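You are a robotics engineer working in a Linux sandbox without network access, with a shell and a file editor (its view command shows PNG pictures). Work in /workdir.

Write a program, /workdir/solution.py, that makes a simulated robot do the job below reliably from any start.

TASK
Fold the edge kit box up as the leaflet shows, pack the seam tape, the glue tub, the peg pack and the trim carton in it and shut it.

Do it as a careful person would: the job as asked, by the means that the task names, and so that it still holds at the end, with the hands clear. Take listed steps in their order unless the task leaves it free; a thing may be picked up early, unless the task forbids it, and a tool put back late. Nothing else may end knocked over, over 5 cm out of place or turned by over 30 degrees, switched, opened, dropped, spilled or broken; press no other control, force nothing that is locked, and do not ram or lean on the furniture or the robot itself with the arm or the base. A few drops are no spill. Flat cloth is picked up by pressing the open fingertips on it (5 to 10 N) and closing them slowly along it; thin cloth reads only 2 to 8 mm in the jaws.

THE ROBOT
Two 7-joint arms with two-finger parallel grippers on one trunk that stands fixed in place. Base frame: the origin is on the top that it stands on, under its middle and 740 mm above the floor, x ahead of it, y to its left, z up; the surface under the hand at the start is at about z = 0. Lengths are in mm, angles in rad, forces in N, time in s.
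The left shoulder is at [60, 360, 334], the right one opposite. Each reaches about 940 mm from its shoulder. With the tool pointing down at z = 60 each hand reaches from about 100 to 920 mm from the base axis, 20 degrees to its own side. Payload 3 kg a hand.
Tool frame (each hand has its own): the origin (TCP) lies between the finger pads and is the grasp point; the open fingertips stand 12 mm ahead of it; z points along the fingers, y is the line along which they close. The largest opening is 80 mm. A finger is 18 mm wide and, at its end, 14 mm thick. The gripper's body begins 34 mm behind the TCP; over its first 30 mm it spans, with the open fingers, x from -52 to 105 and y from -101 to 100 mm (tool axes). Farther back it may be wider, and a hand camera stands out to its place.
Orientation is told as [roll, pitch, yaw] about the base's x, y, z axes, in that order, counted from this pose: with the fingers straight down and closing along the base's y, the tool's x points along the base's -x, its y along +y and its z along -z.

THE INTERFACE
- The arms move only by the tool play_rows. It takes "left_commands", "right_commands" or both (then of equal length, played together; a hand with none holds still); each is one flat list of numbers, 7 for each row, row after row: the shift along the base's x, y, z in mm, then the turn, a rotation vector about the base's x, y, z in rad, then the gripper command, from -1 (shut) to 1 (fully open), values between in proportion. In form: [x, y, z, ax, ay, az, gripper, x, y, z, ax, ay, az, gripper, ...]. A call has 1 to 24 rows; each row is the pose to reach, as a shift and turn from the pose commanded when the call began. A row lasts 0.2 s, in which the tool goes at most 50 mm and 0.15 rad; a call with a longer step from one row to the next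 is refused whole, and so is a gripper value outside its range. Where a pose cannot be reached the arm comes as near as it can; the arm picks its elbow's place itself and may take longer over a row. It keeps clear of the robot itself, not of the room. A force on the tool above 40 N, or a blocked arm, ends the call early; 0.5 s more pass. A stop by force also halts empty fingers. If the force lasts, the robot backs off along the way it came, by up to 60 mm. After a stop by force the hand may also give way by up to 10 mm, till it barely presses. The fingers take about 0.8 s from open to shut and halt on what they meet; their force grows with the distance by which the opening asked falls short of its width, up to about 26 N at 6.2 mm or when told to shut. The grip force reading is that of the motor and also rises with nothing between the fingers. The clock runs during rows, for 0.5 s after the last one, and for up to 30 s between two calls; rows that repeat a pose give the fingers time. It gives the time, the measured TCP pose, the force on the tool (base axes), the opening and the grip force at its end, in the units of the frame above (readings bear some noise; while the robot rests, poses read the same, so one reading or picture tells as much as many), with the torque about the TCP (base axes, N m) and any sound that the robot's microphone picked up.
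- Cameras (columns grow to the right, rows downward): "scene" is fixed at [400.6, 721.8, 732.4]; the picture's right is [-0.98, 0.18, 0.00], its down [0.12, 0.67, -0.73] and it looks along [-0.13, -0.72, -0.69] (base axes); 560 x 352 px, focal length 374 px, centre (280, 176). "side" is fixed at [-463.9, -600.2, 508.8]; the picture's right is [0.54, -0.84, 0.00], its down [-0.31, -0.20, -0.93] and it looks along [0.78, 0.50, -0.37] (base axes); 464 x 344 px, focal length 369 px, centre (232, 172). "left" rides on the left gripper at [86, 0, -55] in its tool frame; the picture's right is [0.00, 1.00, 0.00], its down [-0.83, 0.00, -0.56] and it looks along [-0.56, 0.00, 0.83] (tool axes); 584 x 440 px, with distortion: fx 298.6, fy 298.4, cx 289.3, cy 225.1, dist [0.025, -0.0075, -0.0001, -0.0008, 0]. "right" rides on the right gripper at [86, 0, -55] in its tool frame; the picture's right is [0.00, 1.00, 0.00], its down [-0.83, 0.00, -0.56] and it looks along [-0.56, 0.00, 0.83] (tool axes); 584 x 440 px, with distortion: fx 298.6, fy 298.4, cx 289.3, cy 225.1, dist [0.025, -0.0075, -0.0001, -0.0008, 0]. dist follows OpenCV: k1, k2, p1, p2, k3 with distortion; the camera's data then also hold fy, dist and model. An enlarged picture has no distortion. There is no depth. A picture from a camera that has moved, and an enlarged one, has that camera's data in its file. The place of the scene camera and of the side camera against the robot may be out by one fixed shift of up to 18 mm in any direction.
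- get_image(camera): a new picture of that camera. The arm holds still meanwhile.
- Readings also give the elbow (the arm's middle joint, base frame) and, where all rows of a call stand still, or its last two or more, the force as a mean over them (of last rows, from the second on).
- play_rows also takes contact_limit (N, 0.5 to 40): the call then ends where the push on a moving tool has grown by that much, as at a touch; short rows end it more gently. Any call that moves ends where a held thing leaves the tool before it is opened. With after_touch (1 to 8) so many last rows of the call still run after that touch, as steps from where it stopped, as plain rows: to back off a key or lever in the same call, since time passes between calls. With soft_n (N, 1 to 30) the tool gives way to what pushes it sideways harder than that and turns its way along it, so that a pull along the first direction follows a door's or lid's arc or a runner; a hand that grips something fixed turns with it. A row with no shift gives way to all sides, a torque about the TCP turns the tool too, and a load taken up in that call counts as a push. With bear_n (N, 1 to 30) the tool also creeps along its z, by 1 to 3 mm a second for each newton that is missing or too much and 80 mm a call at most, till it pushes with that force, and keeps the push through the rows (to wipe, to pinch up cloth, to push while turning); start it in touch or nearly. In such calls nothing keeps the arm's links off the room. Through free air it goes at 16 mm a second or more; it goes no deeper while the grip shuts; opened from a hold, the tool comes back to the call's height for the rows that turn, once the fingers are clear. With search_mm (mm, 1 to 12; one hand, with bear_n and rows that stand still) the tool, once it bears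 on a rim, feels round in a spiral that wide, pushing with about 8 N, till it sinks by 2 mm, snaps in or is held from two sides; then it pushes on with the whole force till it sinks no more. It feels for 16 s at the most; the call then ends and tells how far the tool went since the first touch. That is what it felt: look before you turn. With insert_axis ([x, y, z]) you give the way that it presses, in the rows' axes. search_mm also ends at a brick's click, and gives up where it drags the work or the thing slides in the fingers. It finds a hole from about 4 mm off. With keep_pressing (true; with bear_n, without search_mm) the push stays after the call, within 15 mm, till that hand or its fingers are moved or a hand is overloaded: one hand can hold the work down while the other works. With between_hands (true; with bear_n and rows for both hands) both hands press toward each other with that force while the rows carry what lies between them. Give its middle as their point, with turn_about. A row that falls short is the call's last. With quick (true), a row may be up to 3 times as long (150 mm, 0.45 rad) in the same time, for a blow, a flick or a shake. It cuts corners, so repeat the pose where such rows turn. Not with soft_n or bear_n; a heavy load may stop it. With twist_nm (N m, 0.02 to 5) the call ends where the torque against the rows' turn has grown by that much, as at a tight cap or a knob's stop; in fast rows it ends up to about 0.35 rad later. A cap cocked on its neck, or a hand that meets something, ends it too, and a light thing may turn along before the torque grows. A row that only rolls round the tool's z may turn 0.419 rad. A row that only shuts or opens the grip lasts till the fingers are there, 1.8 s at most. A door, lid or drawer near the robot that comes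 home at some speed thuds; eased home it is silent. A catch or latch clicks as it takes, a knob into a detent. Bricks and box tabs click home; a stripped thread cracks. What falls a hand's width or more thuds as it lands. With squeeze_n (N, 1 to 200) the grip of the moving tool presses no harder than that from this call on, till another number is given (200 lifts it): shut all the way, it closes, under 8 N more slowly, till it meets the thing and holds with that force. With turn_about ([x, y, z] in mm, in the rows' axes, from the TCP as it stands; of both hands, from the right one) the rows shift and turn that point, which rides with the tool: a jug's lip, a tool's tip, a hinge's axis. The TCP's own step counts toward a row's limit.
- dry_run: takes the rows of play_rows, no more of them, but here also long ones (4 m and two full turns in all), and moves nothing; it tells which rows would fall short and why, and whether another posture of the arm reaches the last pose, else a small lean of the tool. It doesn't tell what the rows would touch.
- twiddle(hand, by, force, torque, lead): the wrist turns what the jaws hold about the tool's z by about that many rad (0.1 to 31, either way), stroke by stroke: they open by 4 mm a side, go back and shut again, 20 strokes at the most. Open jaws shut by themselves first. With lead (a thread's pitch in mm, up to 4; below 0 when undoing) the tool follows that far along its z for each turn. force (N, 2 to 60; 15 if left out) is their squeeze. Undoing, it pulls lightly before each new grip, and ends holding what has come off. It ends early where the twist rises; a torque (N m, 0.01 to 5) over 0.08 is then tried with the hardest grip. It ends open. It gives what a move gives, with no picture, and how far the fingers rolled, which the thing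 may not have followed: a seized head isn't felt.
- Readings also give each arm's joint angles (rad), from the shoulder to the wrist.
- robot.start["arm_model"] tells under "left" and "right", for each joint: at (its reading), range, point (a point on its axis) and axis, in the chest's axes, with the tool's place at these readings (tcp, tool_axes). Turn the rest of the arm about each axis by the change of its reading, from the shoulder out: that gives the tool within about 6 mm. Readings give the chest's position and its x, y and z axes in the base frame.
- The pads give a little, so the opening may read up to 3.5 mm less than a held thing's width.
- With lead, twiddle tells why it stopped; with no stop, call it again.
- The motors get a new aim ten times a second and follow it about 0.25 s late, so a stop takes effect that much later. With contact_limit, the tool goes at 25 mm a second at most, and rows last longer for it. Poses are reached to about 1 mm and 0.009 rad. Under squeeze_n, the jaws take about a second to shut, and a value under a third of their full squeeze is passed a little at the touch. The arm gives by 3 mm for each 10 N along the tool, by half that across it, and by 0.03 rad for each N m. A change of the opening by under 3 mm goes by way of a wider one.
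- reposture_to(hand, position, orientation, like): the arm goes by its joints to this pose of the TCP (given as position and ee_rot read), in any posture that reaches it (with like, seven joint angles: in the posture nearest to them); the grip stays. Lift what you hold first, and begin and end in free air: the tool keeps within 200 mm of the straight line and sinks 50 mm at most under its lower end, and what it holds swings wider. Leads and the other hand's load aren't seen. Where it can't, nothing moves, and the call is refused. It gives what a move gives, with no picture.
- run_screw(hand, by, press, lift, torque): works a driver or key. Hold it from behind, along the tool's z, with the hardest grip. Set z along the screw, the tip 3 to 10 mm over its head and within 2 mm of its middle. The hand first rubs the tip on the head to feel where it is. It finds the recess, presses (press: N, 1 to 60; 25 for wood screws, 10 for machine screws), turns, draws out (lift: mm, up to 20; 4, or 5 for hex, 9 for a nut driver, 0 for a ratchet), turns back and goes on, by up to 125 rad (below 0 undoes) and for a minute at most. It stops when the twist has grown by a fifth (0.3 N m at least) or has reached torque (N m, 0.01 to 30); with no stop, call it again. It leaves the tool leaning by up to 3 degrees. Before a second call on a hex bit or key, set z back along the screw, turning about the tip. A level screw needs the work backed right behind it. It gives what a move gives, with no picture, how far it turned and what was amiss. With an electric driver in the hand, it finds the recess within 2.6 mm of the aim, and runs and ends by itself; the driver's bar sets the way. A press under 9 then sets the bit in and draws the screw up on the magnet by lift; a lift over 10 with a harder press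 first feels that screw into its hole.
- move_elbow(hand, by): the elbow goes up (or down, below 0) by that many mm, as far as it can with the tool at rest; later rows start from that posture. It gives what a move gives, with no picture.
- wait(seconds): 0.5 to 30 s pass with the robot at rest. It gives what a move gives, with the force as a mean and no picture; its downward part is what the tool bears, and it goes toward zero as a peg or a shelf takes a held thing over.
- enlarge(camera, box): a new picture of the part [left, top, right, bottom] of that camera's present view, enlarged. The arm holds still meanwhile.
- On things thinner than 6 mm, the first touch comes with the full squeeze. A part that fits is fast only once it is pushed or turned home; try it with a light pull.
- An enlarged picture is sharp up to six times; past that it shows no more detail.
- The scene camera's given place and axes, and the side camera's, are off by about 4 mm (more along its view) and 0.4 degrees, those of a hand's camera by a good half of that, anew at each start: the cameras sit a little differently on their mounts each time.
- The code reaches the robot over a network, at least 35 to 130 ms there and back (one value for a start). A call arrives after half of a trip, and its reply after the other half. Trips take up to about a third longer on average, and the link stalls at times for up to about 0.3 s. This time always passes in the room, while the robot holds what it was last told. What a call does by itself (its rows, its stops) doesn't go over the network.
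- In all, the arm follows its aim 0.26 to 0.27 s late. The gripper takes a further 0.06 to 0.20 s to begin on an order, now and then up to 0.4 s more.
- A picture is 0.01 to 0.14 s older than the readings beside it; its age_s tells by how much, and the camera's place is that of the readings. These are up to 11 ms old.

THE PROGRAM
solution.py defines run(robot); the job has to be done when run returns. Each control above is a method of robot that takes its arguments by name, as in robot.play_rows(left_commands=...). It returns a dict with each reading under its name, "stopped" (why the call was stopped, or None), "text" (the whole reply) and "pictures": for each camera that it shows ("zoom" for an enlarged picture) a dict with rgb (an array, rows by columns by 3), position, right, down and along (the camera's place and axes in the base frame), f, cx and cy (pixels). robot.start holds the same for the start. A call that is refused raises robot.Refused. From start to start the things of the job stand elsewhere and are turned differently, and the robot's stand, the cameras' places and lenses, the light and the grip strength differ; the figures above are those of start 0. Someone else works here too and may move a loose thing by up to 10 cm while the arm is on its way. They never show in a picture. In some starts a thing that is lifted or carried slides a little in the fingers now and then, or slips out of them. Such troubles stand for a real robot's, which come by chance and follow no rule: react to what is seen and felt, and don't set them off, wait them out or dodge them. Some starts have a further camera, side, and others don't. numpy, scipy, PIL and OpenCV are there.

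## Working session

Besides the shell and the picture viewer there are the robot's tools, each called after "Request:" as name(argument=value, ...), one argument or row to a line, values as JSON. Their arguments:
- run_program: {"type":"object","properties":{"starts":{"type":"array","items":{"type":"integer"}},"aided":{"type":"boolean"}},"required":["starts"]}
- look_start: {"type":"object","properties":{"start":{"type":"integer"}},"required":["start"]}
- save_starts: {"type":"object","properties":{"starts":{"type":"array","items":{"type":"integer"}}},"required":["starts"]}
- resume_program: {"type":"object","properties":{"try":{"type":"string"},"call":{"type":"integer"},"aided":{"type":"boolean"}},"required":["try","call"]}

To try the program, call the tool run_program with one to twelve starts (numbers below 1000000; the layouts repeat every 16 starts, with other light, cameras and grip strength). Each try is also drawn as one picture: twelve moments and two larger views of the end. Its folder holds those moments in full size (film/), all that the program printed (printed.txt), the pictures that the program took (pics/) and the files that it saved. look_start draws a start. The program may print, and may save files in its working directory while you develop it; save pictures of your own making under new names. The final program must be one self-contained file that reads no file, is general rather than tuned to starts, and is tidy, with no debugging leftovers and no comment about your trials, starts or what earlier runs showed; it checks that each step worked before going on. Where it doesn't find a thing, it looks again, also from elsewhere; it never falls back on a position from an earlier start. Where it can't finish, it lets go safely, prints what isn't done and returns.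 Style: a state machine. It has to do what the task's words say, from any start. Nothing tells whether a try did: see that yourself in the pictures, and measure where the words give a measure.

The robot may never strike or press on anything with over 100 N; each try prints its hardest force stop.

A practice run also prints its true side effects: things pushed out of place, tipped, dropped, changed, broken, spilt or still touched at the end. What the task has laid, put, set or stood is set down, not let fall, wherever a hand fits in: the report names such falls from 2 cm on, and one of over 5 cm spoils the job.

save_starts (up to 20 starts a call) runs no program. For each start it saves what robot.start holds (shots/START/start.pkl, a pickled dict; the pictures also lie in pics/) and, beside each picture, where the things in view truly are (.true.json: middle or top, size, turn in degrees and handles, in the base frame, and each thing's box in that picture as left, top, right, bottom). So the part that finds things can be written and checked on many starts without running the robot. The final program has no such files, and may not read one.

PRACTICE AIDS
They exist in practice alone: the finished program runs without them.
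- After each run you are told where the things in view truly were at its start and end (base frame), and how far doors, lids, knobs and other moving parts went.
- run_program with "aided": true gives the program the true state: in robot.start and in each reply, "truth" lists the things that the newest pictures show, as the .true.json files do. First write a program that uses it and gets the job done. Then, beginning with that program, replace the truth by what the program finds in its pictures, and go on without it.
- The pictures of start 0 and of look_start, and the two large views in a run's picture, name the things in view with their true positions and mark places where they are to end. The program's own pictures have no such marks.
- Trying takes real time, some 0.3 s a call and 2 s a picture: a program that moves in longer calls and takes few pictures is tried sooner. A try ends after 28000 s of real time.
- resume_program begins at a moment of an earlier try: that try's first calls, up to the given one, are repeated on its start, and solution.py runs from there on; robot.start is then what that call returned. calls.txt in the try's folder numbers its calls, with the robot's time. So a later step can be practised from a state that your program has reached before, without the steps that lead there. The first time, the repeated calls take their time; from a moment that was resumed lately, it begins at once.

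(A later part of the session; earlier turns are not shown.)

```bash
cd /workdir && ls && wc -l src/* && cat build.sh && ls runs 2>/dev/null | tail -20
```

```text
G.sh
L.sh
L2.sh
Q.py
R.py
S.sh
V.sh
__pycache__
armsim.py
base.py
build.sh
dev.py
e.py
e1.py
e2.py
fake.py
fake2.py
fk.sh
kin.py
lib_img.py
mk.sh
mont.py
opt.py
pics
plan.py
runs
shots
solution.py
src
start0
steps.py
tmp
  219 src/10_geometry.py
  244 src/20_vision.py
  229 src/30_motion.py
  113 src/40_bench.py
  446 src/50_folding.py
  349 src/60_packing.py
   90 src/70_job.py
 1690 total
#!/bin/bash
# ./build.sh            -> final program
# ./build.sh dev [file] -> with the logging wrapper (and a further file of overrides)
cd /workdir; cat src/[1-7]*.py > solution.py
if [ "$1" = dev ]; then cat dev.py $2 >> solution.py; fi
python3 -m py_compile solution.py && wc -l solution.py
069_start8
069_start9
070_start16
070_start18
070_start21
070_start22
070_start24
070_start27
070_start28
070_start31
071_start16
071_start18
071_start21
071_start22
071_start24
071_start26
071_start27
071_start28
071_start29
071_start31
```

```bash
cd /workdir && cat src/60_packing* 
```

```text
# ---------------------------------------------------------------- handling the items

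WORK_AREA = ((40, 160), (100, -120), (183, -275), (360, -290), (392, -260), (445, -130), (440, 60), (390, 300))
PARKING = (350, -420, 0)
LANE = 365.0          # up to this x a hand may turn freely
GRIP_HEIGHT = 7.5     # of the fingertips over an item's foot
ITEM_SQUEEZE = 14
CARRY_HEIGHT = 32     # of an item's foot, which passes over the other items
OVER_THE_WALL = 62
GATE = (60, -165)     # where an item is lifted over the front wall, in the box frame
ACROSS = BASE.tool(90)
LEANS = (14, 22, 26, 30, 36, 42, 47, 52)
Held = namedtuple('Held', 'item size')


def in_lane(pose):
    return moved(pose, (min(0.0, LANE - pose.p[0]), 0, 0))


def hover(grip):
    """The pose from which the hand looks at an item."""
    return raised(backed_off(grip, 65), 45)


def descent(grip):
    """The pose from which the hand feels its way down to the grip."""
    return backed_off(raised(grip, 12), 16 / -grip.R[2, 2])


def in_work_area(item, place, margin):
    area = np.float32(WORK_AREA)
    return max(cv2.pointPolygonTest(area, (x, y), True) for x, y, _ in footprint(item, place)) > -margin


def span(item, place, R):
    """The item's size along the line on which the fingers close."""
    return item.length if abs(R[:, 1] @ place.Q[:, 0]) > 0.7 else item.width


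def item_grip(item, place, R, foot=0.0):
    """The pose in which the open fingers stand round the item. A hand that leans far has to grip higher."""
    height = GRIP_HEIGHT + 4 + np.interp(math.degrees(math.acos(min(1.0, -R[2, 2]))), (40, 52), (0, 4))
    return place.put((0, 0, foot + height), R, min(80, span(item, place, R) + 16), (0, 0, TIP - 4))


def lifted(grip):
    return kept_off('right', raised(grip, CARRY_HEIGHT), 5)


def haul(item, start, place):
    """The way on which the held item is carried, without being turned, to over that place."""
    return route('right', start, raised(item_grip(item, place, start.R), CARRY_HEIGHT, 0))


class Packer:
    """The steps in which the right hand moves the items: out of the way at first, and into the box later."""

    def __init__(self, arms, bench):
        self.arms, self.bench, self.held, self.packed = arms, bench, None, set()

    # -- planning

    def others(self, item):
        return TABLE.draw(*(footprint(other, place) for other, place in self.bench.places.items() if other != item))

    def fixtures(self):
        """The mask of the box and of all that is not seen to be bare table, with a margin for what overhangs."""
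        return TABLE.grow(TABLE.draw(*plates(self.bench.box, self.bench.folds)) | 1 - cv2.medianBlur(self.bench.bare, 5), 20)

    def open_spots(self, item, taken):
        """The places, off the mask `taken`, with room round them for the item and the fingers."""
        room = np.ones(((item.width + 56) // 8 * 2 + 1, (item.length + 20) // 8 * 2 + 1), np.uint8)
        spots = TABLE.places()[cv2.dilate(taken | self.fixtures(), room) == 0]
        distance = np.linalg.norm(spots[:, :2] - SHOULDER['right'], axis=1)
        return spots[(distance > NEAREST_WRIST + 20) & (distance < 700) & (spots[:, 0] > 250) & (spots[:, 1] < -60)]

    def room(self, grip, space):
        """By how much the hand keeps off everything. `space` holds the distances from the low things on the table."""
        tips = [(0, side * (grip.opening / 2 + 6), TIP) for side in (-1, 1)]
        points = grip.p + np.vstack([HAND_POINTS, tips]) @ grip.R.T
        return min(*map(self.bench.clearance, (grip, raised(grip, CARRY_HEIGHT), hover(grip))),
                   *(TABLE.at(space, point) - 9 for point in points if point[2] < 30))

    def grips(self, item, place, leans=(0,)):
        """The grips that could take the item from that place, the best first. The wrist leans away from the camera."""
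        space, options = TABLE.distances(self.others(item)), []
        lengthwise = item.length < 75 and leans[0] > 0
        for yaw in place.yaw + np.arange(0, 360, 15 if item.round else 90 if lengthwise else 180):
            for lean in leans:
                grip = item_grip(item, place, BASE.tool(yaw, lean, yaw))
                x, y, _ = wrist_place('right', grip)
                reach = shoulder_room('right', grip, raised(grip, CARRY_HEIGHT), hover(grip)) + (lean / 2 or -8)
                if abs(wrap(yaw - math.degrees(math.atan2(y, x)) - 45)) < 150 and reach > 0:
                    gap = min(reach, self.room(grip, space))
                    effort = lean + span(item, place, grip.R) + 0.04 * abs(wrap(yaw - 90))
                    options += [(effort - 2 * min(gap, 10), grip)] * int(gap > 0)
        return [grip for _, grip in sorted(options, key=lambda option: option[0])]

    def parking_spot(self, item):
        spots = self.open_spots(item, TABLE.draw(WORK_AREA) | self.others(item))
        space = TABLE.distances(self.others(item))
        for x, y, _ in spots[np.argsort(np.linalg.norm(spots - PARKING, axis=1))]:
            place = Frame(x, y, 90)
            if not in_work_area(item, place, 24) and self.room(item_grip(item, place, ACROSS), space) > 8:
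                return place
        raise Trouble(f'there is no room for the {item.name}')

    def handy_spot(self, item, R):
        """The nearest spot at which the hand, turned as R, can put the item, and the upright hand can take it."""
        origin, others = self.bench.places[item], self.others(item)
        spots, space = self.open_spots(item, TABLE.grow(others, 25)), TABLE.distances(others | 1 - self.bench.bare)
        for x, y, _ in spots[np.argsort(np.linalg.norm(spots - origin.o, axis=1))][:3000:2]:
            place = Frame(x, y, origin.yaw)
            if self.room(item_grip(item, place, R), space) > 10 and self.grips(item, place):
                return place
        return None

    def is_parked(self, item):
        place = self.bench.places[item]
        return not in_work_area(item, place, 14) and bool(self.grips(item, place))

    def approach(self, grip):
        """The way to where the hand looks at the item before it takes it."""
        x = hover(grip).p[0]
        gate = moved(hover(grip), (np.clip(x, 240, LANE) - x, 0, 60))
        return route('right', self.arms.aim['right'], kept_off('right', gate, 15)) + [hover(grip)]

    def can_follow(self, grip, *path):
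        """Whether the hand can go to the grip, lift the item and carry it along the path."""
        path = self.approach(grip) + [descent(grip), grip, lifted(grip), *path]
        return min(map(self.bench.clearance, self.arms.rows('right', path, 40, 15))) > 0 and self.arms.reaches('right', path)

    # -- taking and setting down

    def spot(self, item, foot=0.0):
        """Find the item in the hand's picture, about where it is thought to be. Tells whether it lay there."""
        known = self.bench.places[item]
        score, place = fit_item(self.bench.view('right'), item, known, foot)
        if score < 0.85:
            raise Trouble(f'the {item.name} is not where it was')
        place = Frame(*place.o[:2], known.yaw + (0 if item.round else wrap(place.yaw - known.yaw, 0, 180)))
        self.bench.places[item] = place
        return np.linalg.norm(place.o - known.o) < 15 and abs(place.yaw - known.yaw) < 15

    def holds(self):
        return bool(self.held) and -6 < self.arms.width('right') - self.held.size < 3

    def check_held(self):
        if not self.holds():
            raise Trouble(f'the {self.held.item.name} is not between the fingers')

    def take(self, item, grip):
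        """Grip the item and lift it, unless it is found to lie elsewhere by now. Tells whether it is held."""
        arms, known = self.arms, self.bench.places[item]
        arms.move('right', *self.approach(grip))
        if not self.spot(item):
            self.withdraw()
            return False
        place = self.bench.places[item]
        grip = item_grip(item, place, turn_z(place.yaw - known.yaw) @ grip.R)
        self.grasp(item, grip)
        self.convey(lifted(grip), step=10)
        return True

    def grasp(self, item, grip):
        arms = self.arms
        arms.move('right', descent(grip))
        if arms.feel('right', grip, 4, step=4) and arms.pose('right').p[2] > grip.p[2] + 3:
            raise Trouble(f'a finger came down on something beside the {item.name}')
        arms.stay('right', 2, 0, squeeze_n=ITEM_SQUEEZE)
        self.held = Held(item, span(item, self.bench.places[item], grip.R))
        self.check_held()

    def convey(self, *path, step=25):
        self.arms.move('right', *[raised(pose, 0, 0) for pose in path], step=step, carrying=True)
        self.check_held()

    def lower(self, grip):
        """Lower the held item till it bears on something. Tells whether that was about at the pose `grip`."""
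        if not self.arms.feel('right', raised(grip, 8, 0), 3, step=5):
            self.arms.move('right', raised(grip, -6, 0), contact_limit=2, step=1.5)
        return self.arms.pose('right').p[2] - grip.p[2] < 14

    def release(self, play):
        self.arms.stay('right', 3, min(80, self.held.size + play))
        self.held = None

    def withdraw(self):
        self.arms.move('right', kept_off('right', raised(in_lane(self.arms.aim['right']), 70), 10))

    def set_down(self, place, R, *path):
        """Carry the held item along the path and put it at that place. Tells whether the table was free there."""
        item = self.held.item
        grip = item_grip(item, place, R)
        self.convey(*path, raised(grip, CARRY_HEIGHT))
        if not self.lower(grip):
            self.convey(raised(grip, CARRY_HEIGHT), step=10)
            self.bench.bare &= 1 - TABLE.draw(footprint(item, place))
            return False
        self.release(16)
        self.bench.places[item] = place
        self.arms.move('right', raised(grip, 30), hover(grip), step=20)
        self.spot(item)
        self.withdraw()
        return True

    def put_aside(self):
        """Set down whatever the hand still holds, where it is."""
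        if self.holds():
            self.arms.sync('right')
            self.arms.shift('right', (self.arms.tip('right')[2] - GRIP_HEIGHT + 3) * DOWN, contact_limit=2.5, step=3)
            self.release(8)
        self.held = None

    # -- clearing the table

    def park(self):
        """Put the held item at a free spot outside the work area."""
        while self.held:
            place = self.parking_spot(self.held.item)
            start = in_lane(self.arms.aim['right'])
            end = in_lane(raised(item_grip(self.held.item, place, ACROSS), CARRY_HEIGHT))
            self.set_down(place, ACROSS, start, *route('right', start, end))

    def fetch(self, item, grip, place):
        """Carry the item, without turning it, to a handier place, or back if that place is not free."""
        if self.take(item, grip):
            origin = self.bench.places[item]
            for goal in (Frame(*place.o[:2], origin.yaw), origin):
                start = self.arms.aim['right']
                if self.set_down(goal, start.R, *haul(item, start, goal)):
                    break
            self.put_aside()
        self.arms.home(['right'])

    def get_at(self, items):
        """Take up one of the items or, if the upright hand can take none, fetch one with the hand leaning."""
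        places = self.bench.places
        self.arms.travel(left=ASIDE['left'])
        for item in items:
            for grip in self.grips(item, places[item])[:8]:
                if self.can_follow(grip):
                    return self.take(item, grip)
        for item in sorted(items, key=lambda item: -places[item].o[0]):
            for grip in filter(self.can_follow, self.grips(item, places[item], LEANS)[:60]):
                place = self.handy_spot(item, grip.R)
                if place and self.can_follow(grip, *haul(item, lifted(grip), place)):
                    return self.fetch(item, grip, place)
        raise Trouble('the hand does not get at the ' + ' or the '.join(item.name for item in items))

    def clear_table(self):
        for _ in range(4 * len(ITEMS)):
            in_the_way = [item for item in ITEMS if not self.is_parked(item)]
            if not in_the_way:
                return self.bench.look()
            self.get_at(in_the_way)
            self.park()
        raise Trouble('the table is not clear')

    # -- packing

    def carry_in(self, item):
        """Take the item from the table, see how it sits in the fingers and lift it over the front wall."""
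        arms, box = self.arms, self.bench.box
        for _ in range(3):
            if not self.held:
                self.get_at([item])
        if not self.held:
            raise Trouble(f'the {item.name} does not come within reach')
        start, gate = arms.aim['right'], box.child(*GATE, 90)
        before = item_grip(item, gate, box.tool(90), CARRY_HEIGHT)
        out = in_lane(moved(start, (0, min(0.0, before.p[1] - start.p[1]), 0)))
        self.convey(out, *route('right', out, before))
        score, seen = fit_item(self.bench.view('right'), item, gate, CARRY_HEIGHT, reach=25)
        crept = box.local(seen.o)[1] - GATE[1]
        self.convey(raised(before, OVER_THE_WALL - CARRY_HEIGHT), step=20)
        self.stow(item, crept if score > 0.85 and abs(crept) > 3 else 0.0)

    def stow(self, item, crept=0.0):
        """Set the held item down at its berth. It has crept that far along the box's y in the fingers."""
        arms, box = self.arms, self.bench.box
        goal = item_grip(item, box.child(item.berth[0], item.berth[1] - crept, 90), box.tool(90), CARD)
        self.bench.places[item] = box.child(*item.berth, 90)
        self.convey(raised(goal, OVER_THE_WALL - CARD), step=20)
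        if not self.lower(goal):
            before = item_grip(item, box.child(*GATE, 90), box.tool(90), OVER_THE_WALL)
            self.convey(raised(goal, OVER_THE_WALL - CARD), before, step=15)
            self.park()
            raise Trouble(f'the {item.name} came down on something')
        self.release(8)
        arms.move('right', raised(goal, 32, arms.aim['right'].opening), step=8)
        if item.slide:
            self.slide(item, box)

    def slide(self, item, box):
        """Push the item along the floor with the shut fingers, which have no room to set it down by a wall."""
        def pusher(x, z):
            return box.put((x - math.copysign(item.width / 2 + FINGER_THICK, item.slide), item.berth[1], z), box.tool(90))

        arms, start = self.arms, item.berth[0] - math.copysign(8, item.slide)
        arms.shut('right')
        arms.move('right', pusher(start, 42), step=10)
        if arms.feel('right', pusher(start, 11), 3, step=5):
            raise Trouble(f'a finger came down on the {item.name}')
        arms.feel('right', pusher(item.berth[0] + item.slide, 11), 4, step=4)
        arms.shift('right', -box.Q[:, 0] * math.copysign(3, item.slide), step=3)
        self.bench.places[item] = box.child(item.berth[0] + item.slide, item.berth[1], 90)

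    def look_in(self, item):
        """Find the item in the box. Tells whether it lies where it should."""
        box = self.bench.box
        self.arms.rise(100, ['right'])
        for station in ((0, 0, 170), (35, -30, 150), (10, 30, 195)):
            with suppress(Trouble):
                self.arms.travel(right=box.put(station, box.tool(90), 80))
                self.spot(item, CARD)
                place = self.bench.places[item]
                miss = box.local(place.o)[:2] - item.berth - (item.slide, 0)
                return np.abs(miss).max() < 8 and (item.round or abs(wrap(place.yaw - box.yaw - 90, 0, 180)) < 12)
        raise Trouble(f'the {item.name} is not seen in the box')

    def stow_again(self, item):
        """Take up an item that lies amiss in the box and set it down anew, if the fingers have room to."""
        arms, box, place = self.arms, self.bench.box, self.bench.places[item]
        space = TABLE.distances(self.others(item))
        for yaw in sorted(range(0, 181, 15), key=lambda yaw: abs(yaw - 90)):
            R = box.tool(yaw if item.round else wrap(place.yaw - box.yaw, 90, 180))
            grip = item_grip(item, place, R, CARD)._replace(opening=item.width + 10)
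            knuckles = [(x, s * (grip.opening / 2 + KNUCKLE), 0) for x in (-FINGER_HALF, FINGER_HALF) for s in (-1, 1)]
            x, y, _ = box.local(grip.p + knuckles @ R.T).T
            if np.abs(x).max() < 84 and np.abs(y).max() < 73 and self.room(grip, space) > 0:
                arms.travel(right=raised(grip, 70))
                self.grasp(item, grip)
                self.convey(raised(grip, OVER_THE_WALL - CARD), step=10)
                return self.stow(item)

    def pack(self, item):
        if not self.bench.is_boxed(item):
            self.carry_in(item)
        if not self.look_in(item):
            self.stow_again(item)
            self.look_in(item)
        x, y, _ = self.bench.box.local(footprint(item, self.bench.places[item])).T
        if np.abs(x).max() > 82 or y.min() < -71 or y.max() > 80:
            raise Trouble(f'the {item.name} is in the way of the lid')
        self.packed.add(item)
        self.bench.look()
```

```bash
cd /workdir && cat src/50_folding* 
```

```text
# ---------------------------------------------------------------- folding

# The places of the box at which both hands reach what a step needs.
SIDE_AT = {'left': Frame(292, -25, 3), 'right': Frame(264, -48, 0)}
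HALFWAY_AT = Frame(278, -150, 12)
EAR_AT = Frame(267, -52, 12)
FRONT_AT = Frame(273, -18, 27)
BACK_AT = Frame(278, -195, -6)
WING_AT = Frame(325, -100, 33)
PACK_AT = Frame(316, -60, -10)

SPRING_BACK = 0.58   # a crease comes to rest at this share of the angle that it was held at
EAR_SPLAY = -17.0    # creasing a side wall leaves its ears at this angle
LID_PUSH = 3.5       # the packed box slides this far while its lid is pushed over
SLOTS = (0, -75.2, 0)

# The stages of rolling the front wall: its angle, that of the wall top, and the hand's yaw and lean.
ROLL = ((21, 12, 90, 8), (22, 16, 90, 16), (26, 30, 90, 16), (31, 45, 90, 16), (36, 54, 90, 16), (45, 63, 100, 14),
        (54, 69, 120, 8), (62, 73, 140, 2), (70, 75, 160, -4), (77, 77, 180, -10), (81, 84, 180, -10), (84, 88, 180, -10))


class Rake:
    """Two open fingers side by side that lift a flat panel by its edge and fold it.

    In its frame the hinge runs along y and x points to the panel's edge. Finger 1 leads, on the side `lead`.
    """

    def __init__(self, frame, length, opening, lead, yaw=180):
        self.frame, self.length, self.opening, self.lead = frame, length, opening, lead
        self.upright = turn_z(yaw) @ TOOL_DOWN
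        self.half = opening / 2 + FINGER_THICK

    def corner(self, finger):
        return self.upright.T @ (-FINGER_HALF, finger * self.lead * self.half, -TIP)

    def pose(self, finger, p, yaw=0.0, roll=0.0, lean=0.0):
        R = turn_z(yaw * self.lead) @ turn((1, 0, 0), roll * self.lead) @ turn((0, 1, 0), lean) @ self.upright
        return self.frame.put(p, self.frame.Q @ R, self.opening, self.corner(finger))

    def where(self, finger, pose):
        return self.frame.local(pose.p + pose.R @ self.corner(finger))

    def against(self, angle, offset, most_lean):
        """The pose that holds the panel at that angle; the hinge lies `offset` farther out than was seen."""
        lean = np.interp(angle, (60, 138), (0, most_lean))
        overlap = np.interp(angle, (45, 85), (5, 10))
        edge = self.length * heading(angle) + CARD / 2 * heading(angle - 90)
        x, z = edge - overlap * heading(max(angle, 90 + lean) if angle > 90 + lean else 90 - lean)
        return self.pose(0, (x + offset, 0, z + CARD / 2), lean=lean)


def slot_grip(box, height, opening=None):
    return box.put(np.add(SLOTS, (0, 0, height)), box.tool(90, 35, 90), opening, FAR_EDGE)


def astride_front(box, y, z, opening, lean=0.0):
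    """The right hand astride the front wall, with the tip of its inner pad at that y and z."""
    return box.put((54.5, y, z), box.tool(180, lean, -60), opening, (0, -opening / 2, TIP))


def lid_point(wall, lid, along, flap=0.0, out=0.0):
    """y and z of a point on the outside of the lid, or of the flap if it lies `out` from the flap's hinge."""
    last = wall + lid + (flap if out else 0)
    return ((81.5, CARD / 2) + 49 * heading(wall) + along * heading(wall + lid) + out * heading(last)
            + CARD / 2 * heading(last - 90))


def from_behind(box, x, place, lean, opening):
    """The left hand behind the lid with its fingers side by side and their front edge at that y and z."""
    return box.put((x, *place), box.tool(-90, lean, 90), opening, FAR_EDGE)


class Folder:
    """The steps that fold and shut the box."""

    def __init__(self, arms, bench):
        self.arms, self.bench = arms, bench

    # -- holding and carrying

    def hold_down(self, hand, x, y, R):
        box = self.bench.box
        self.arms.move(hand, box.put((x, y, 30), R, 0), box.put((x, y, 15), R))
        if not self.arms.move(hand, box.put((x, y, -5), R), contact_limit=3, step=2):
            raise Trouble('the holding hand finds nothing to press on')
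        self.arms.bear(hand, 25, 4, keep_pressing=True)

    def side_grip(self, box, hand, side, lean, height=24.0, opening=0.0):
        y = -45 if hand == 'right' else 25
        return box.put((86.5 * SIDE[side], y, height), box.tool(90 * SIDE[hand], lean, -90 * SIDE[hand]), opening)

    def check_pinch(self, hand, what):
        if not 0.8 < self.arms.width(hand) < 5:
            raise Trouble(f'the {what} is not between the fingers')

    def hold_side(self, hand, side, lean):
        box, slant = self.bench.box, 25 * cos(self.bench.angle(side + ' side'))
        grip = self.side_grip(box, hand, side, lean)
        astride = moved(grip, box.Q[:, 0] * SIDE[side] * slant, 36)
        self.arms.travel(**{hand: raised(astride, 60)})
        self.arms.move(hand, astride, step=15)
        self.arms.move(hand, *[grip] * 5, squeeze_n=FULL_SQUEEZE)
        self.check_pinch(hand, side + ' side')

    def carry(self, hand, side, lean, goal):
        self.arms.move(hand, self.side_grip(goal, hand, side, lean, 24.5), step=11, spin=2.3, carrying=True)
        self.check_pinch(hand, side + ' side')
        self.bench.box = goal

    def let_go(self, hand):
        self.arms.stay(hand, 3, 32)

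    def carry_blank(self, hand, goal):
        """Carry the flat blank with a fingertip's edge in each of its two slots."""
        arms, box = self.arms, self.bench.box
        arms.travel(**{hand: slot_grip(box, 110, 80), OTHER[hand]: ASIDE[OTHER[hand]]})
        self.bench.glance()
        box = self.bench.box
        arms.settle(hand, slot_grip(box, 8), step=25)
        arms.move(hand, slot_grip(box, -3), contact_limit=3, step=1)
        arms.bear(hand, 4, 3)
        arms.stay(hand, 4, 0, squeeze_n=15)
        if not 52 < arms.width(hand) < 62:
            raise Trouble('the fingers missed the slots')
        slots = box.point(SLOTS) * (0, 2 / 3, 0) + goal.point(SLOTS) * (1, 1 / 3, 0)
        straightened = Frame(*slots[:2], goal.yaw).child(0, -SLOTS[1])
        arms.move(hand, slot_grip(box, 3), step=2)
        arms.move(hand, slot_grip(straightened, 3), slot_grip(goal, 3), step=10, spin=2.3, carrying=True)
        arms.move(hand, slot_grip(goal, 1), step=2)
        arms.stay(hand, 3, 80)
        self.bench.box = goal
        self.bench.look()

    def bring(self, goal):
        """See to it that the box stands at the goal."""
        def is_within(distance, angle):
            return np.linalg.norm(bench.box.o - goal.o) < distance and abs(bench.box.yaw - goal.yaw) < angle

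        bench = self.bench
        if is_within(9, 2.5):
            return bench.box
        if bench.angle('left side') < 60:
            if shoulder_room('right', slot_grip(bench.box, 110)) < -15:
                self.carry_blank('left', HALFWAY_AT)
            self.carry_blank('right', goal)
        else:
            if bench.angle('back wall') < 10:
                hand, side, leans = 'left', 'left', (15, 15)
                self.arms.travel(right=ASIDE['right'])
            elif bench.clearance(self.side_grip(bench.box, 'right', 'right', 18)) > 1:
                hand, side, leans = 'right', 'right', (18, 18)
            else:
                hand, side, leans = 'right', 'left', (20, 2)
            self.hold_side(hand, side, leans[0])
            self.carry(hand, side, leans[1], goal)
            self.let_go(hand)
            bench.look()
        if not is_within(15, 4):
            raise Trouble('the box did not come along')
        return bench.box

    # -- creasing a flat panel

    def lift_edge(self, hand, rake, lifts):
        """Bear against the panel's cut edge and take it up by friction, one finger after the other.

        `lifts` lists the angle, force and pace of each stage. Gives how much farther out the edge lay than was seen.
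        """
        arms, out, length, y = self.arms, rake.frame.Q[:, 0], rake.length, rake.lead * rake.half
        yaw, roll = math.degrees(2.7 / rake.half), math.degrees(2.3 / rake.half) - 0.5
        inward = (-out).tolist()
        arms.move(hand, rake.pose(1, (length + 6, y, 30), yaw), rake.pose(1, (length + 6, y, 7), yaw))
        arms.settle(hand, rake.pose(1, (length + 4, y, 1), yaw, -0.5), step=1.5)
        if not arms.shift(hand, -11 * out, step=0.8, contact_limit=2.5):
            raise Trouble('the finger finds no edge')
        arms.stay(hand, 5, bear_n=8, insert_axis=inward)
        spot = rake.where(1, arms.pose(hand)) + (0, 0, 4.5)
        arms.move(hand, rake.pose(1, spot, yaw, roll), rake.pose(1, spot, 0, roll),
                  step=1, spin=48 / rake.half, bear_n=8, insert_axis=inward)
        spot = rake.where(-1, arms.pose(hand))
        arms.move(hand, rake.pose(-1, spot, -yaw, roll), step=1, spin=54 / rake.half, bear_n=8, insert_axis=inward)
        angle = math.degrees(4.5 / length)
        for goal, force, pace in lifts:
            arc = [length * (heading(a) - heading(angle)) for a in np.linspace(angle, goal, 5)[1:]]
            arms.move(hand, *[moved(arms.aim[hand], x * out - z * DOWN) for x, z in arc],
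                      step=pace, bear_n=force, insert_axis=inward)
            angle = goal
            if force > 6.5 and arms.force(hand) @ out < 1.2:
                raise Trouble('the edge slipped off the finger')
        return rake.where(-1, arms.pose(hand))[0] - length * cos(angle - 2) - CARD / 2 * sin(angle)

    def crease(self, name, hand, rake, holder, top, lean, lifts=((14, 13, 1.2), (35, 13, 1.8))):
        """Fold a panel over to the angle `top` and let it spring back, while the other hand holds the box down."""
        arms, bench = self.arms, self.bench
        x, y, R = holder
        arms.travel(**{OTHER[hand]: bench.box.put((x, y, 85), R, 0), hand: rake.pose(0, (rake.length + 10, 0, 70))})
        self.hold_down(OTHER[hand], x, y, R)
        bench.hoped[name] = SPRING_BACK * top
        if bench.angle(name) < 10:
            start, offset = 45, self.lift_edge(hand, rake, lifts)
        else:
            start, offset = bench.angle(name), 0.0
            arms.move(hand, rake.against(start, 12, lean), step=10)
        arms.move(hand, *[rake.against(a, offset, lean) for a in np.linspace(start, top, 20)], step=5)
        arms.wait(5.5)
        arms.move(hand, *[rake.against(a, offset, lean) for a in np.linspace(top, 0.44 * top, 6)], step=8)
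        bench.look()

    def fold_side(self, side):
        box, s = self.bring(SIDE_AT[side]), SIDE[side]
        rake = Rake(box.child(86.5 * s, -12, 90 - 90 * s), 49, 54, -s, yaw=0)
        holder = (-50 * s, 35, box.tool(0, 11, 125) if s > 0 else box.tool(-158, 19, 52))
        self.bench.hoped = {f'{side} {end} ear': EAR_SPLAY for end in ('front', 'back')}
        self.crease(side + ' side', 'right', rake, holder, 150, 22, ((14, 11, 1.3), (35, 12, 2)))
        self.bench.expect(side + ' side', 76, 100)

    def fold_flap(self):
        """Left well short of square, the flap will spring against the front wall and keep the lid down."""
        box = self.bring(BACK_AT)
        self.crease('flap', 'left', Rake(box.child(0, 283.4, 90), 40, 80, 1), (3, 165, box.tool(93, 14, -118)), 95, 20)
        self.bench.expect('flap', 40, 75)
        self.bench.settled.add('flap')

    def fold_wing(self, side):
        box, s = self.bring(BACK_AT if side == 'left' else WING_AT), SIDE[side]
        rake = Rake(box.child(81.5 * s, 220, 90 - 90 * s), 40, 44, s)
        holder = (-45 * s, 164, box.tool(45, 10, -125) if s > 0 else box.tool(160, 7, 180))
        self.crease(side + ' wing', 'left', rake, holder, 156, 20 if s > 0 else 14)
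        self.bench.expect(side + ' wing', 82, 102)
        self.bench.settled.add(side + ' wing')

    # -- the ears

    def turn_ear(self, hand, side, top):
        """Sweep the ear at that hand's end of the side wall round to the angle `top` and let it spring back."""
        arms, box, sx, sy = self.arms, self.bench.box, SIDE[side], -SIDE[hand]

        def pose(angle, gap=0.0):
            along, normal = np.array([-sx * sin(angle), sy * cos(angle)]), np.array([sx * cos(angle), sy * sin(angle)])
            radius = np.interp(angle, (0, 60, 90), (40, 44, 48)) if angle <= 90 else np.interp(angle, (90, 130), (35.7, 40))
            x, y = (86.5 * sx, 78.5 * sy) + radius * along + (CARD / 2 + gap) * normal
            R = box.tool(-90 * sy, np.interp(angle, (0, 100), (0, 20)), 90 * sy)
            R = turn((0, 1, 0), np.interp(angle, (0, 70), (8, 0)) * (sx < 0)) @ R
            return box.put((x, y, 30), R, 45, (-FINGER_HALF, sx * sy * (22.5 + FINGER_THICK * (angle > 90)), TIP))

        arms.travel(**{hand: raised(pose(EAR_SPLAY, 12), 55)})
        arms.move(hand, pose(EAR_SPLAY, 12), step=20)
        self.bench.hoped[f'{side} {"back" if sy > 0 else "front"} ear'] = SPRING_BACK * top
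        arms.move(hand, *[pose(a) for a in np.linspace(EAR_SPLAY, top, 33)], step=6)
        arms.wait(4)
        arms.move(hand, *[pose(a) for a in np.linspace(top, 0.44 * top, 8)], step=10)
        arms.rise(100, [hand])

    def fold_front_ear(self, side):
        self.hold_side('left', side, 15)
        self.carry('left', side, 15, EAR_AT if side == 'right' else FRONT_AT)
        self.bench.glance()
        self.turn_ear('right', side, 140)
        self.let_go('left')
        self.bench.look()
        self.bench.expect(side + ' front ear', 60, 100)

    def fold_back_ears(self):
        self.hold_side('right', 'right', 15)
        self.carry('right', 'right', 15, BACK_AT)
        self.bench.glance()
        for side in HANDS:
            self.turn_ear('left', side, 156)
        self.let_go('right')
        self.bench.look()
        for side in HANDS:
            self.bench.expect(side + ' back ear', 60, 100)

    # -- the front wall

    def roll_front(self, box):
        """Raise the front wall over the ears with one finger and roll the inner wall over into the box.

        The wall top's crease is bent first, while the ears are not yet in its way.
        """
        def bending(wall, top, yaw, lean, gap=0.0):
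            last = wall + top + 10
            y, z = ((-81.5 - gap, CARD / 2) + 49 * heading(180 - wall) + 6.9 * heading(180 - wall - top)
                    + 49.8 * heading(180 - last) + CARD / 2 * heading(270 - last)
                    - np.interp(last, (45, 130), (4, 7)) * heading(180 - max(last, 90 + lean)))
            return box.put((46, y, z), box.tool(yaw, lean, 60 + yaw / 3), 80, (-FINGER_HALF, -40 - FINGER_THICK, TIP))

        arms, bench, holder = self.arms, self.bench, box.tool(-180, 15, 90)
        wall, top = bench.angle('front wall'), bench.angle('wall top') + bench.angle('inner wall') - 10
        rake = Rake(box.child(-6.3, -81.5, -90), 105.5, 80, -1)
        start = rake.pose(0, (113, 0, 70)) if wall < 15 else raised(bending(wall, top, 120, 8, 25), 20)
        arms.travel(left=box.put((-35, 52, 75), holder, 0), right=start)
        self.hold_down('left', -35, 52, holder)
        if wall < 15:
            gap, stages = 2.5 + self.lift_edge('right', rake, ((8, 7, 1.5), (19, 6, 2.2), (30, 4.5, 2.5))), ROLL
        else:
            gap, stages = 0.0, [(wall, top, 120, 8)] + [stage for stage in ROLL if stage[0] > max(60, wall + 10)]
            arms.move('right', bending(wall, top, 120, 8, 15), step=10)
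        arms.move('right', *[bending(*stage, gap) for stage in stages], step=4.5, spin=5)
        arms.move('right', *[astride_front(box, -48.5 - u, 49 - 2 * u, 80 - 30 * u, 10) for u in np.linspace(0, 1, 7)[1:]],
                  step=1.5)
        arms.move('right', astride_front(box, -50, 38, 46, 6), step=2.5)
        arms.move('right', astride_front(box, -54, 24, 36), step=2.5)
        arms.sync('left')
        arms.move('left', *[moved(arms.aim['left'], box.Q @ by) for by in ((0, 3, 20), (-15, 35, 45))], step=15)
        arms.move('right', astride_front(box, -59, 22, 27), astride_front(box, -59, 9.5, 27), step=2.5)

    def lock_front(self, box):
        """Pinch the inner wall against the outer one and press its tabs home into the slots."""
        arms = self.arms
        arms.shut('right')
        for _ in range(10):
            if arms.width('right') > 9.8:
                arms.wait(1.5)
        if not 6 < arms.width('right') < 11:
            raise Trouble('the inner wall does not close up to the front wall')
        for squeeze in (12, 8, 6, 6, 6):
            arms.bear('right', 29, 12, squeeze_n=squeeze)
            if arms.tip('right')[2] < 7.2:
                break
        y = box.local(arms.tip('right'))[1] + 2
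        arms.stay('right', 4, 28)
        arms.rise(80, ['right'])
        arms.shut('right')
        arms.move('right', *[box.put((30, y, z), box.tool(180)) for z in (68, 60)], step=10)
        arms.move('right', box.put((30, y, 45), box.tool(180)), contact_limit=3, step=2)
        for force in (10, 20, 28):
            arms.bear('right', force, 6)
        if not 50 < arms.tip('right')[2] < 53:
            raise Trouble('the tabs are not in their slots')
        arms.move('right', *[box.put((30, y - back, z), box.tool(180)) for back, z in ((0, 65), (60, 85))], step=20)
        arms.home(['right'])

    def fold_front(self):
        box = self.bring(FRONT_AT)
        self.bench.hoped = dict(TRAY)
        if sum(map(self.bench.angle, ('front wall', 'wall top', 'inner wall'))) < 170:
            self.roll_front(box)
        else:
            self.arms.travel(left=ASIDE['left'], right=astride_front(box, -52, 75, 56))
            self.arms.move('right', *[astride_front(box, *stage) for stage in ((-52, 44, 56), (-52, 36, 44), (-54, 24, 36),
                                                                               (-59, 22, 27), (-59, 9.5, 27))], step=2.5)
        self.lock_front(box)
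        self.bench.folds.update(TRAY)
        self.bench.settled |= set(TRAY)
        self.bench.look()

    # -- the back wall and the lid

    def lift_lid(self):
        """Take the lid up off the table by its right wing, so that a finger gets behind it."""
        def grip(wall, lid, tilt, opening=0.0, off=0.0):
            y, z = lid_point(wall, lid, 120) + (33.5 + off) * heading(wall + lid + 90)
            return box.put((81.5, y, z), box.tool(-90, tilt, -90), opening, (0, 0, 0))

        arms, box = self.arms, self.bring(WING_AT)
        self.hold_side('right', 'left', 23)
        arms.travel(left=grip(0, 0, 9, 32, 55))
        arms.move('left', grip(0, 0, 9, 32), step=20)
        arms.stay('left', 5, 0, squeeze_n=14)
        self.check_pinch('left', 'wing')
        self.bench.hoped = {'back wall': 23.0, 'lid': 0.0}
        arms.move('left', *[grip(*stage) for stage in ((1, 6, 11), (4, 14, 14), (14, 20, 19))], step=6)
        arms.move('left', *[grip(*stage) for stage in ((28, 20, 22), (42, 20, 26), (54, 20, 30))], step=8)
        arms.wait(3)
        arms.move('left', *[grip(*stage) for stage in ((44, 16, 25), (32, 12, 18), (24, 8, 14))], step=8)
        self.let_go('left')
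        arms.move('left', grip(24, 8, 14, 32, 60), step=20)
        self.let_go('right')
        self.bench.look()
        self.bench.expect('back wall', 12, 60)

    def raise_lid(self):
        """Push the lid from behind till the back wall stands upright. Gives the way by which the left hand came."""
        def at_rim(wall, lid):
            return from_behind(box, np.interp(wall + lid, (30, 66), (-38, -10)),
                               lid_point(wall, lid, 153) - 16 * heading(70), 20, 60)

        def on_back(wall, lid, along, lean):
            return from_behind(box, -10, lid_point(wall, lid, along), lean, 60)

        box, wall, lid = self.bench.box, self.bench.angle('back wall'), self.bench.angle('lid')
        self.hold_side('right', 'right', 27)
        way = [at_rim(*stage) for stage in ((wall, lid), (31, 7), (40, 15), (48, 18)) if wall + lid <= sum(stage) < 70]
        way += [on_back(*stage) for stage in ((60, 20, 136, 22), (70, 22, 128, 22), (85, 22, 115, 22), (90, 25, 105, 24))
                if sum(stage[:2]) > wall + lid - 15]
        way.insert(0, moved(way[0], 25 * box.Q[:, 1]))
        self.arms.travel(left=moved(way[0], box.Q @ (0, 10, 90)))
        self.arms.move('left', way[0], step=25)
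        self.arms.move('left', *way[1:], step=11)
        return way

    def raise_back_wall(self):
        self.bring(PACK_AT)
        way = self.raise_lid()
        self.bench.hoped = {'back wall': 40.0, 'lid': 10.0}
        self.arms.wait(3)
        self.arms.move('left', *way[-2::-1], step=14)
        self.arms.rise(220, ['left'])
        self.let_go('right')
        self.bench.look()
        self.bench.expect('back wall', 25, 95)

    def shut_lid(self):
        """Swing the lid over, steer its flap in behind the front wall and press the lid down."""
        def at_front(place):
            return box.put((35, *place), box.tool(90, 33, -68), 0, FAR_EDGE)

        def on_flap(lid, flap):
            return at_front(lid_point(90, lid, 153, flap, 24))

        def on_lid(lid):
            return from_behind(box, -15, lid_point(90, lid, 94), 24, 50)

        def at_back(*place):
            return from_behind(box, -10, place, 22, 40)

        def on_top(y, z):
            return box.put((-15, y, z), box.tool(-90, 28, 90), 40)

        arms, bench, box = self.arms, self.bench, self.bring(PACK_AT)
        self.raise_lid()
        arms.move('left', on_lid(37), step=8)
        self.let_go('right')
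        arms.move('right', box.put((86.5, -70, 72), box.tool(90, 28, -90)), at_front((-125, 110)), step=20)
        arms.move('left', on_lid(48), on_lid(58), on_lid(66), step=7)
        box, flap = box.child(0, -LID_PUSH), bench.angle('flap')
        arms.move('right', moved(on_flap(67, flap + 4), box.Q @ (0, -8, 14)), step=20)
        arms.move('right', on_flap(67, flap + 4), step=4)
        arms.move('left', moved(arms.aim['left'], box.Q @ (0, 10, 20)), at_back(95, 90), at_back(92, 36), step=20)
        arms.move('left', at_back(83.5, 36), step=4)
        bench.hoped = {'back wall': 88.0, 'lid': 92.0, 'flap': 87.0}
        stages = ((69, 68), (70, 80), (70, 92), (70, 105), (74, 104), (77, 101))
        arms.move('right', *[on_flap(*stage) for stage in stages], step=2.5)
        arms.bear('right', 10, 4, keep_pressing=True)
        arms.move('left', at_back(100, 36), at_back(100, 100), on_top(18, 96), step=20)
        arms.move('left', on_top(12, 72), on_top(9, 56), step=3)
        arms.sync('right')
        arms.move('right', *[moved(arms.aim['right'], box.Q @ by) for by in ((0, -3, 6), (0, -50, 40))], step=6)
        arms.wait(3)
        arms.shift('left', -15 * DOWN, step=2)
        bench.look()
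        if bench.angle('back wall') + bench.angle('lid') < 174:
            raise Trouble('the lid does not stay shut')
```

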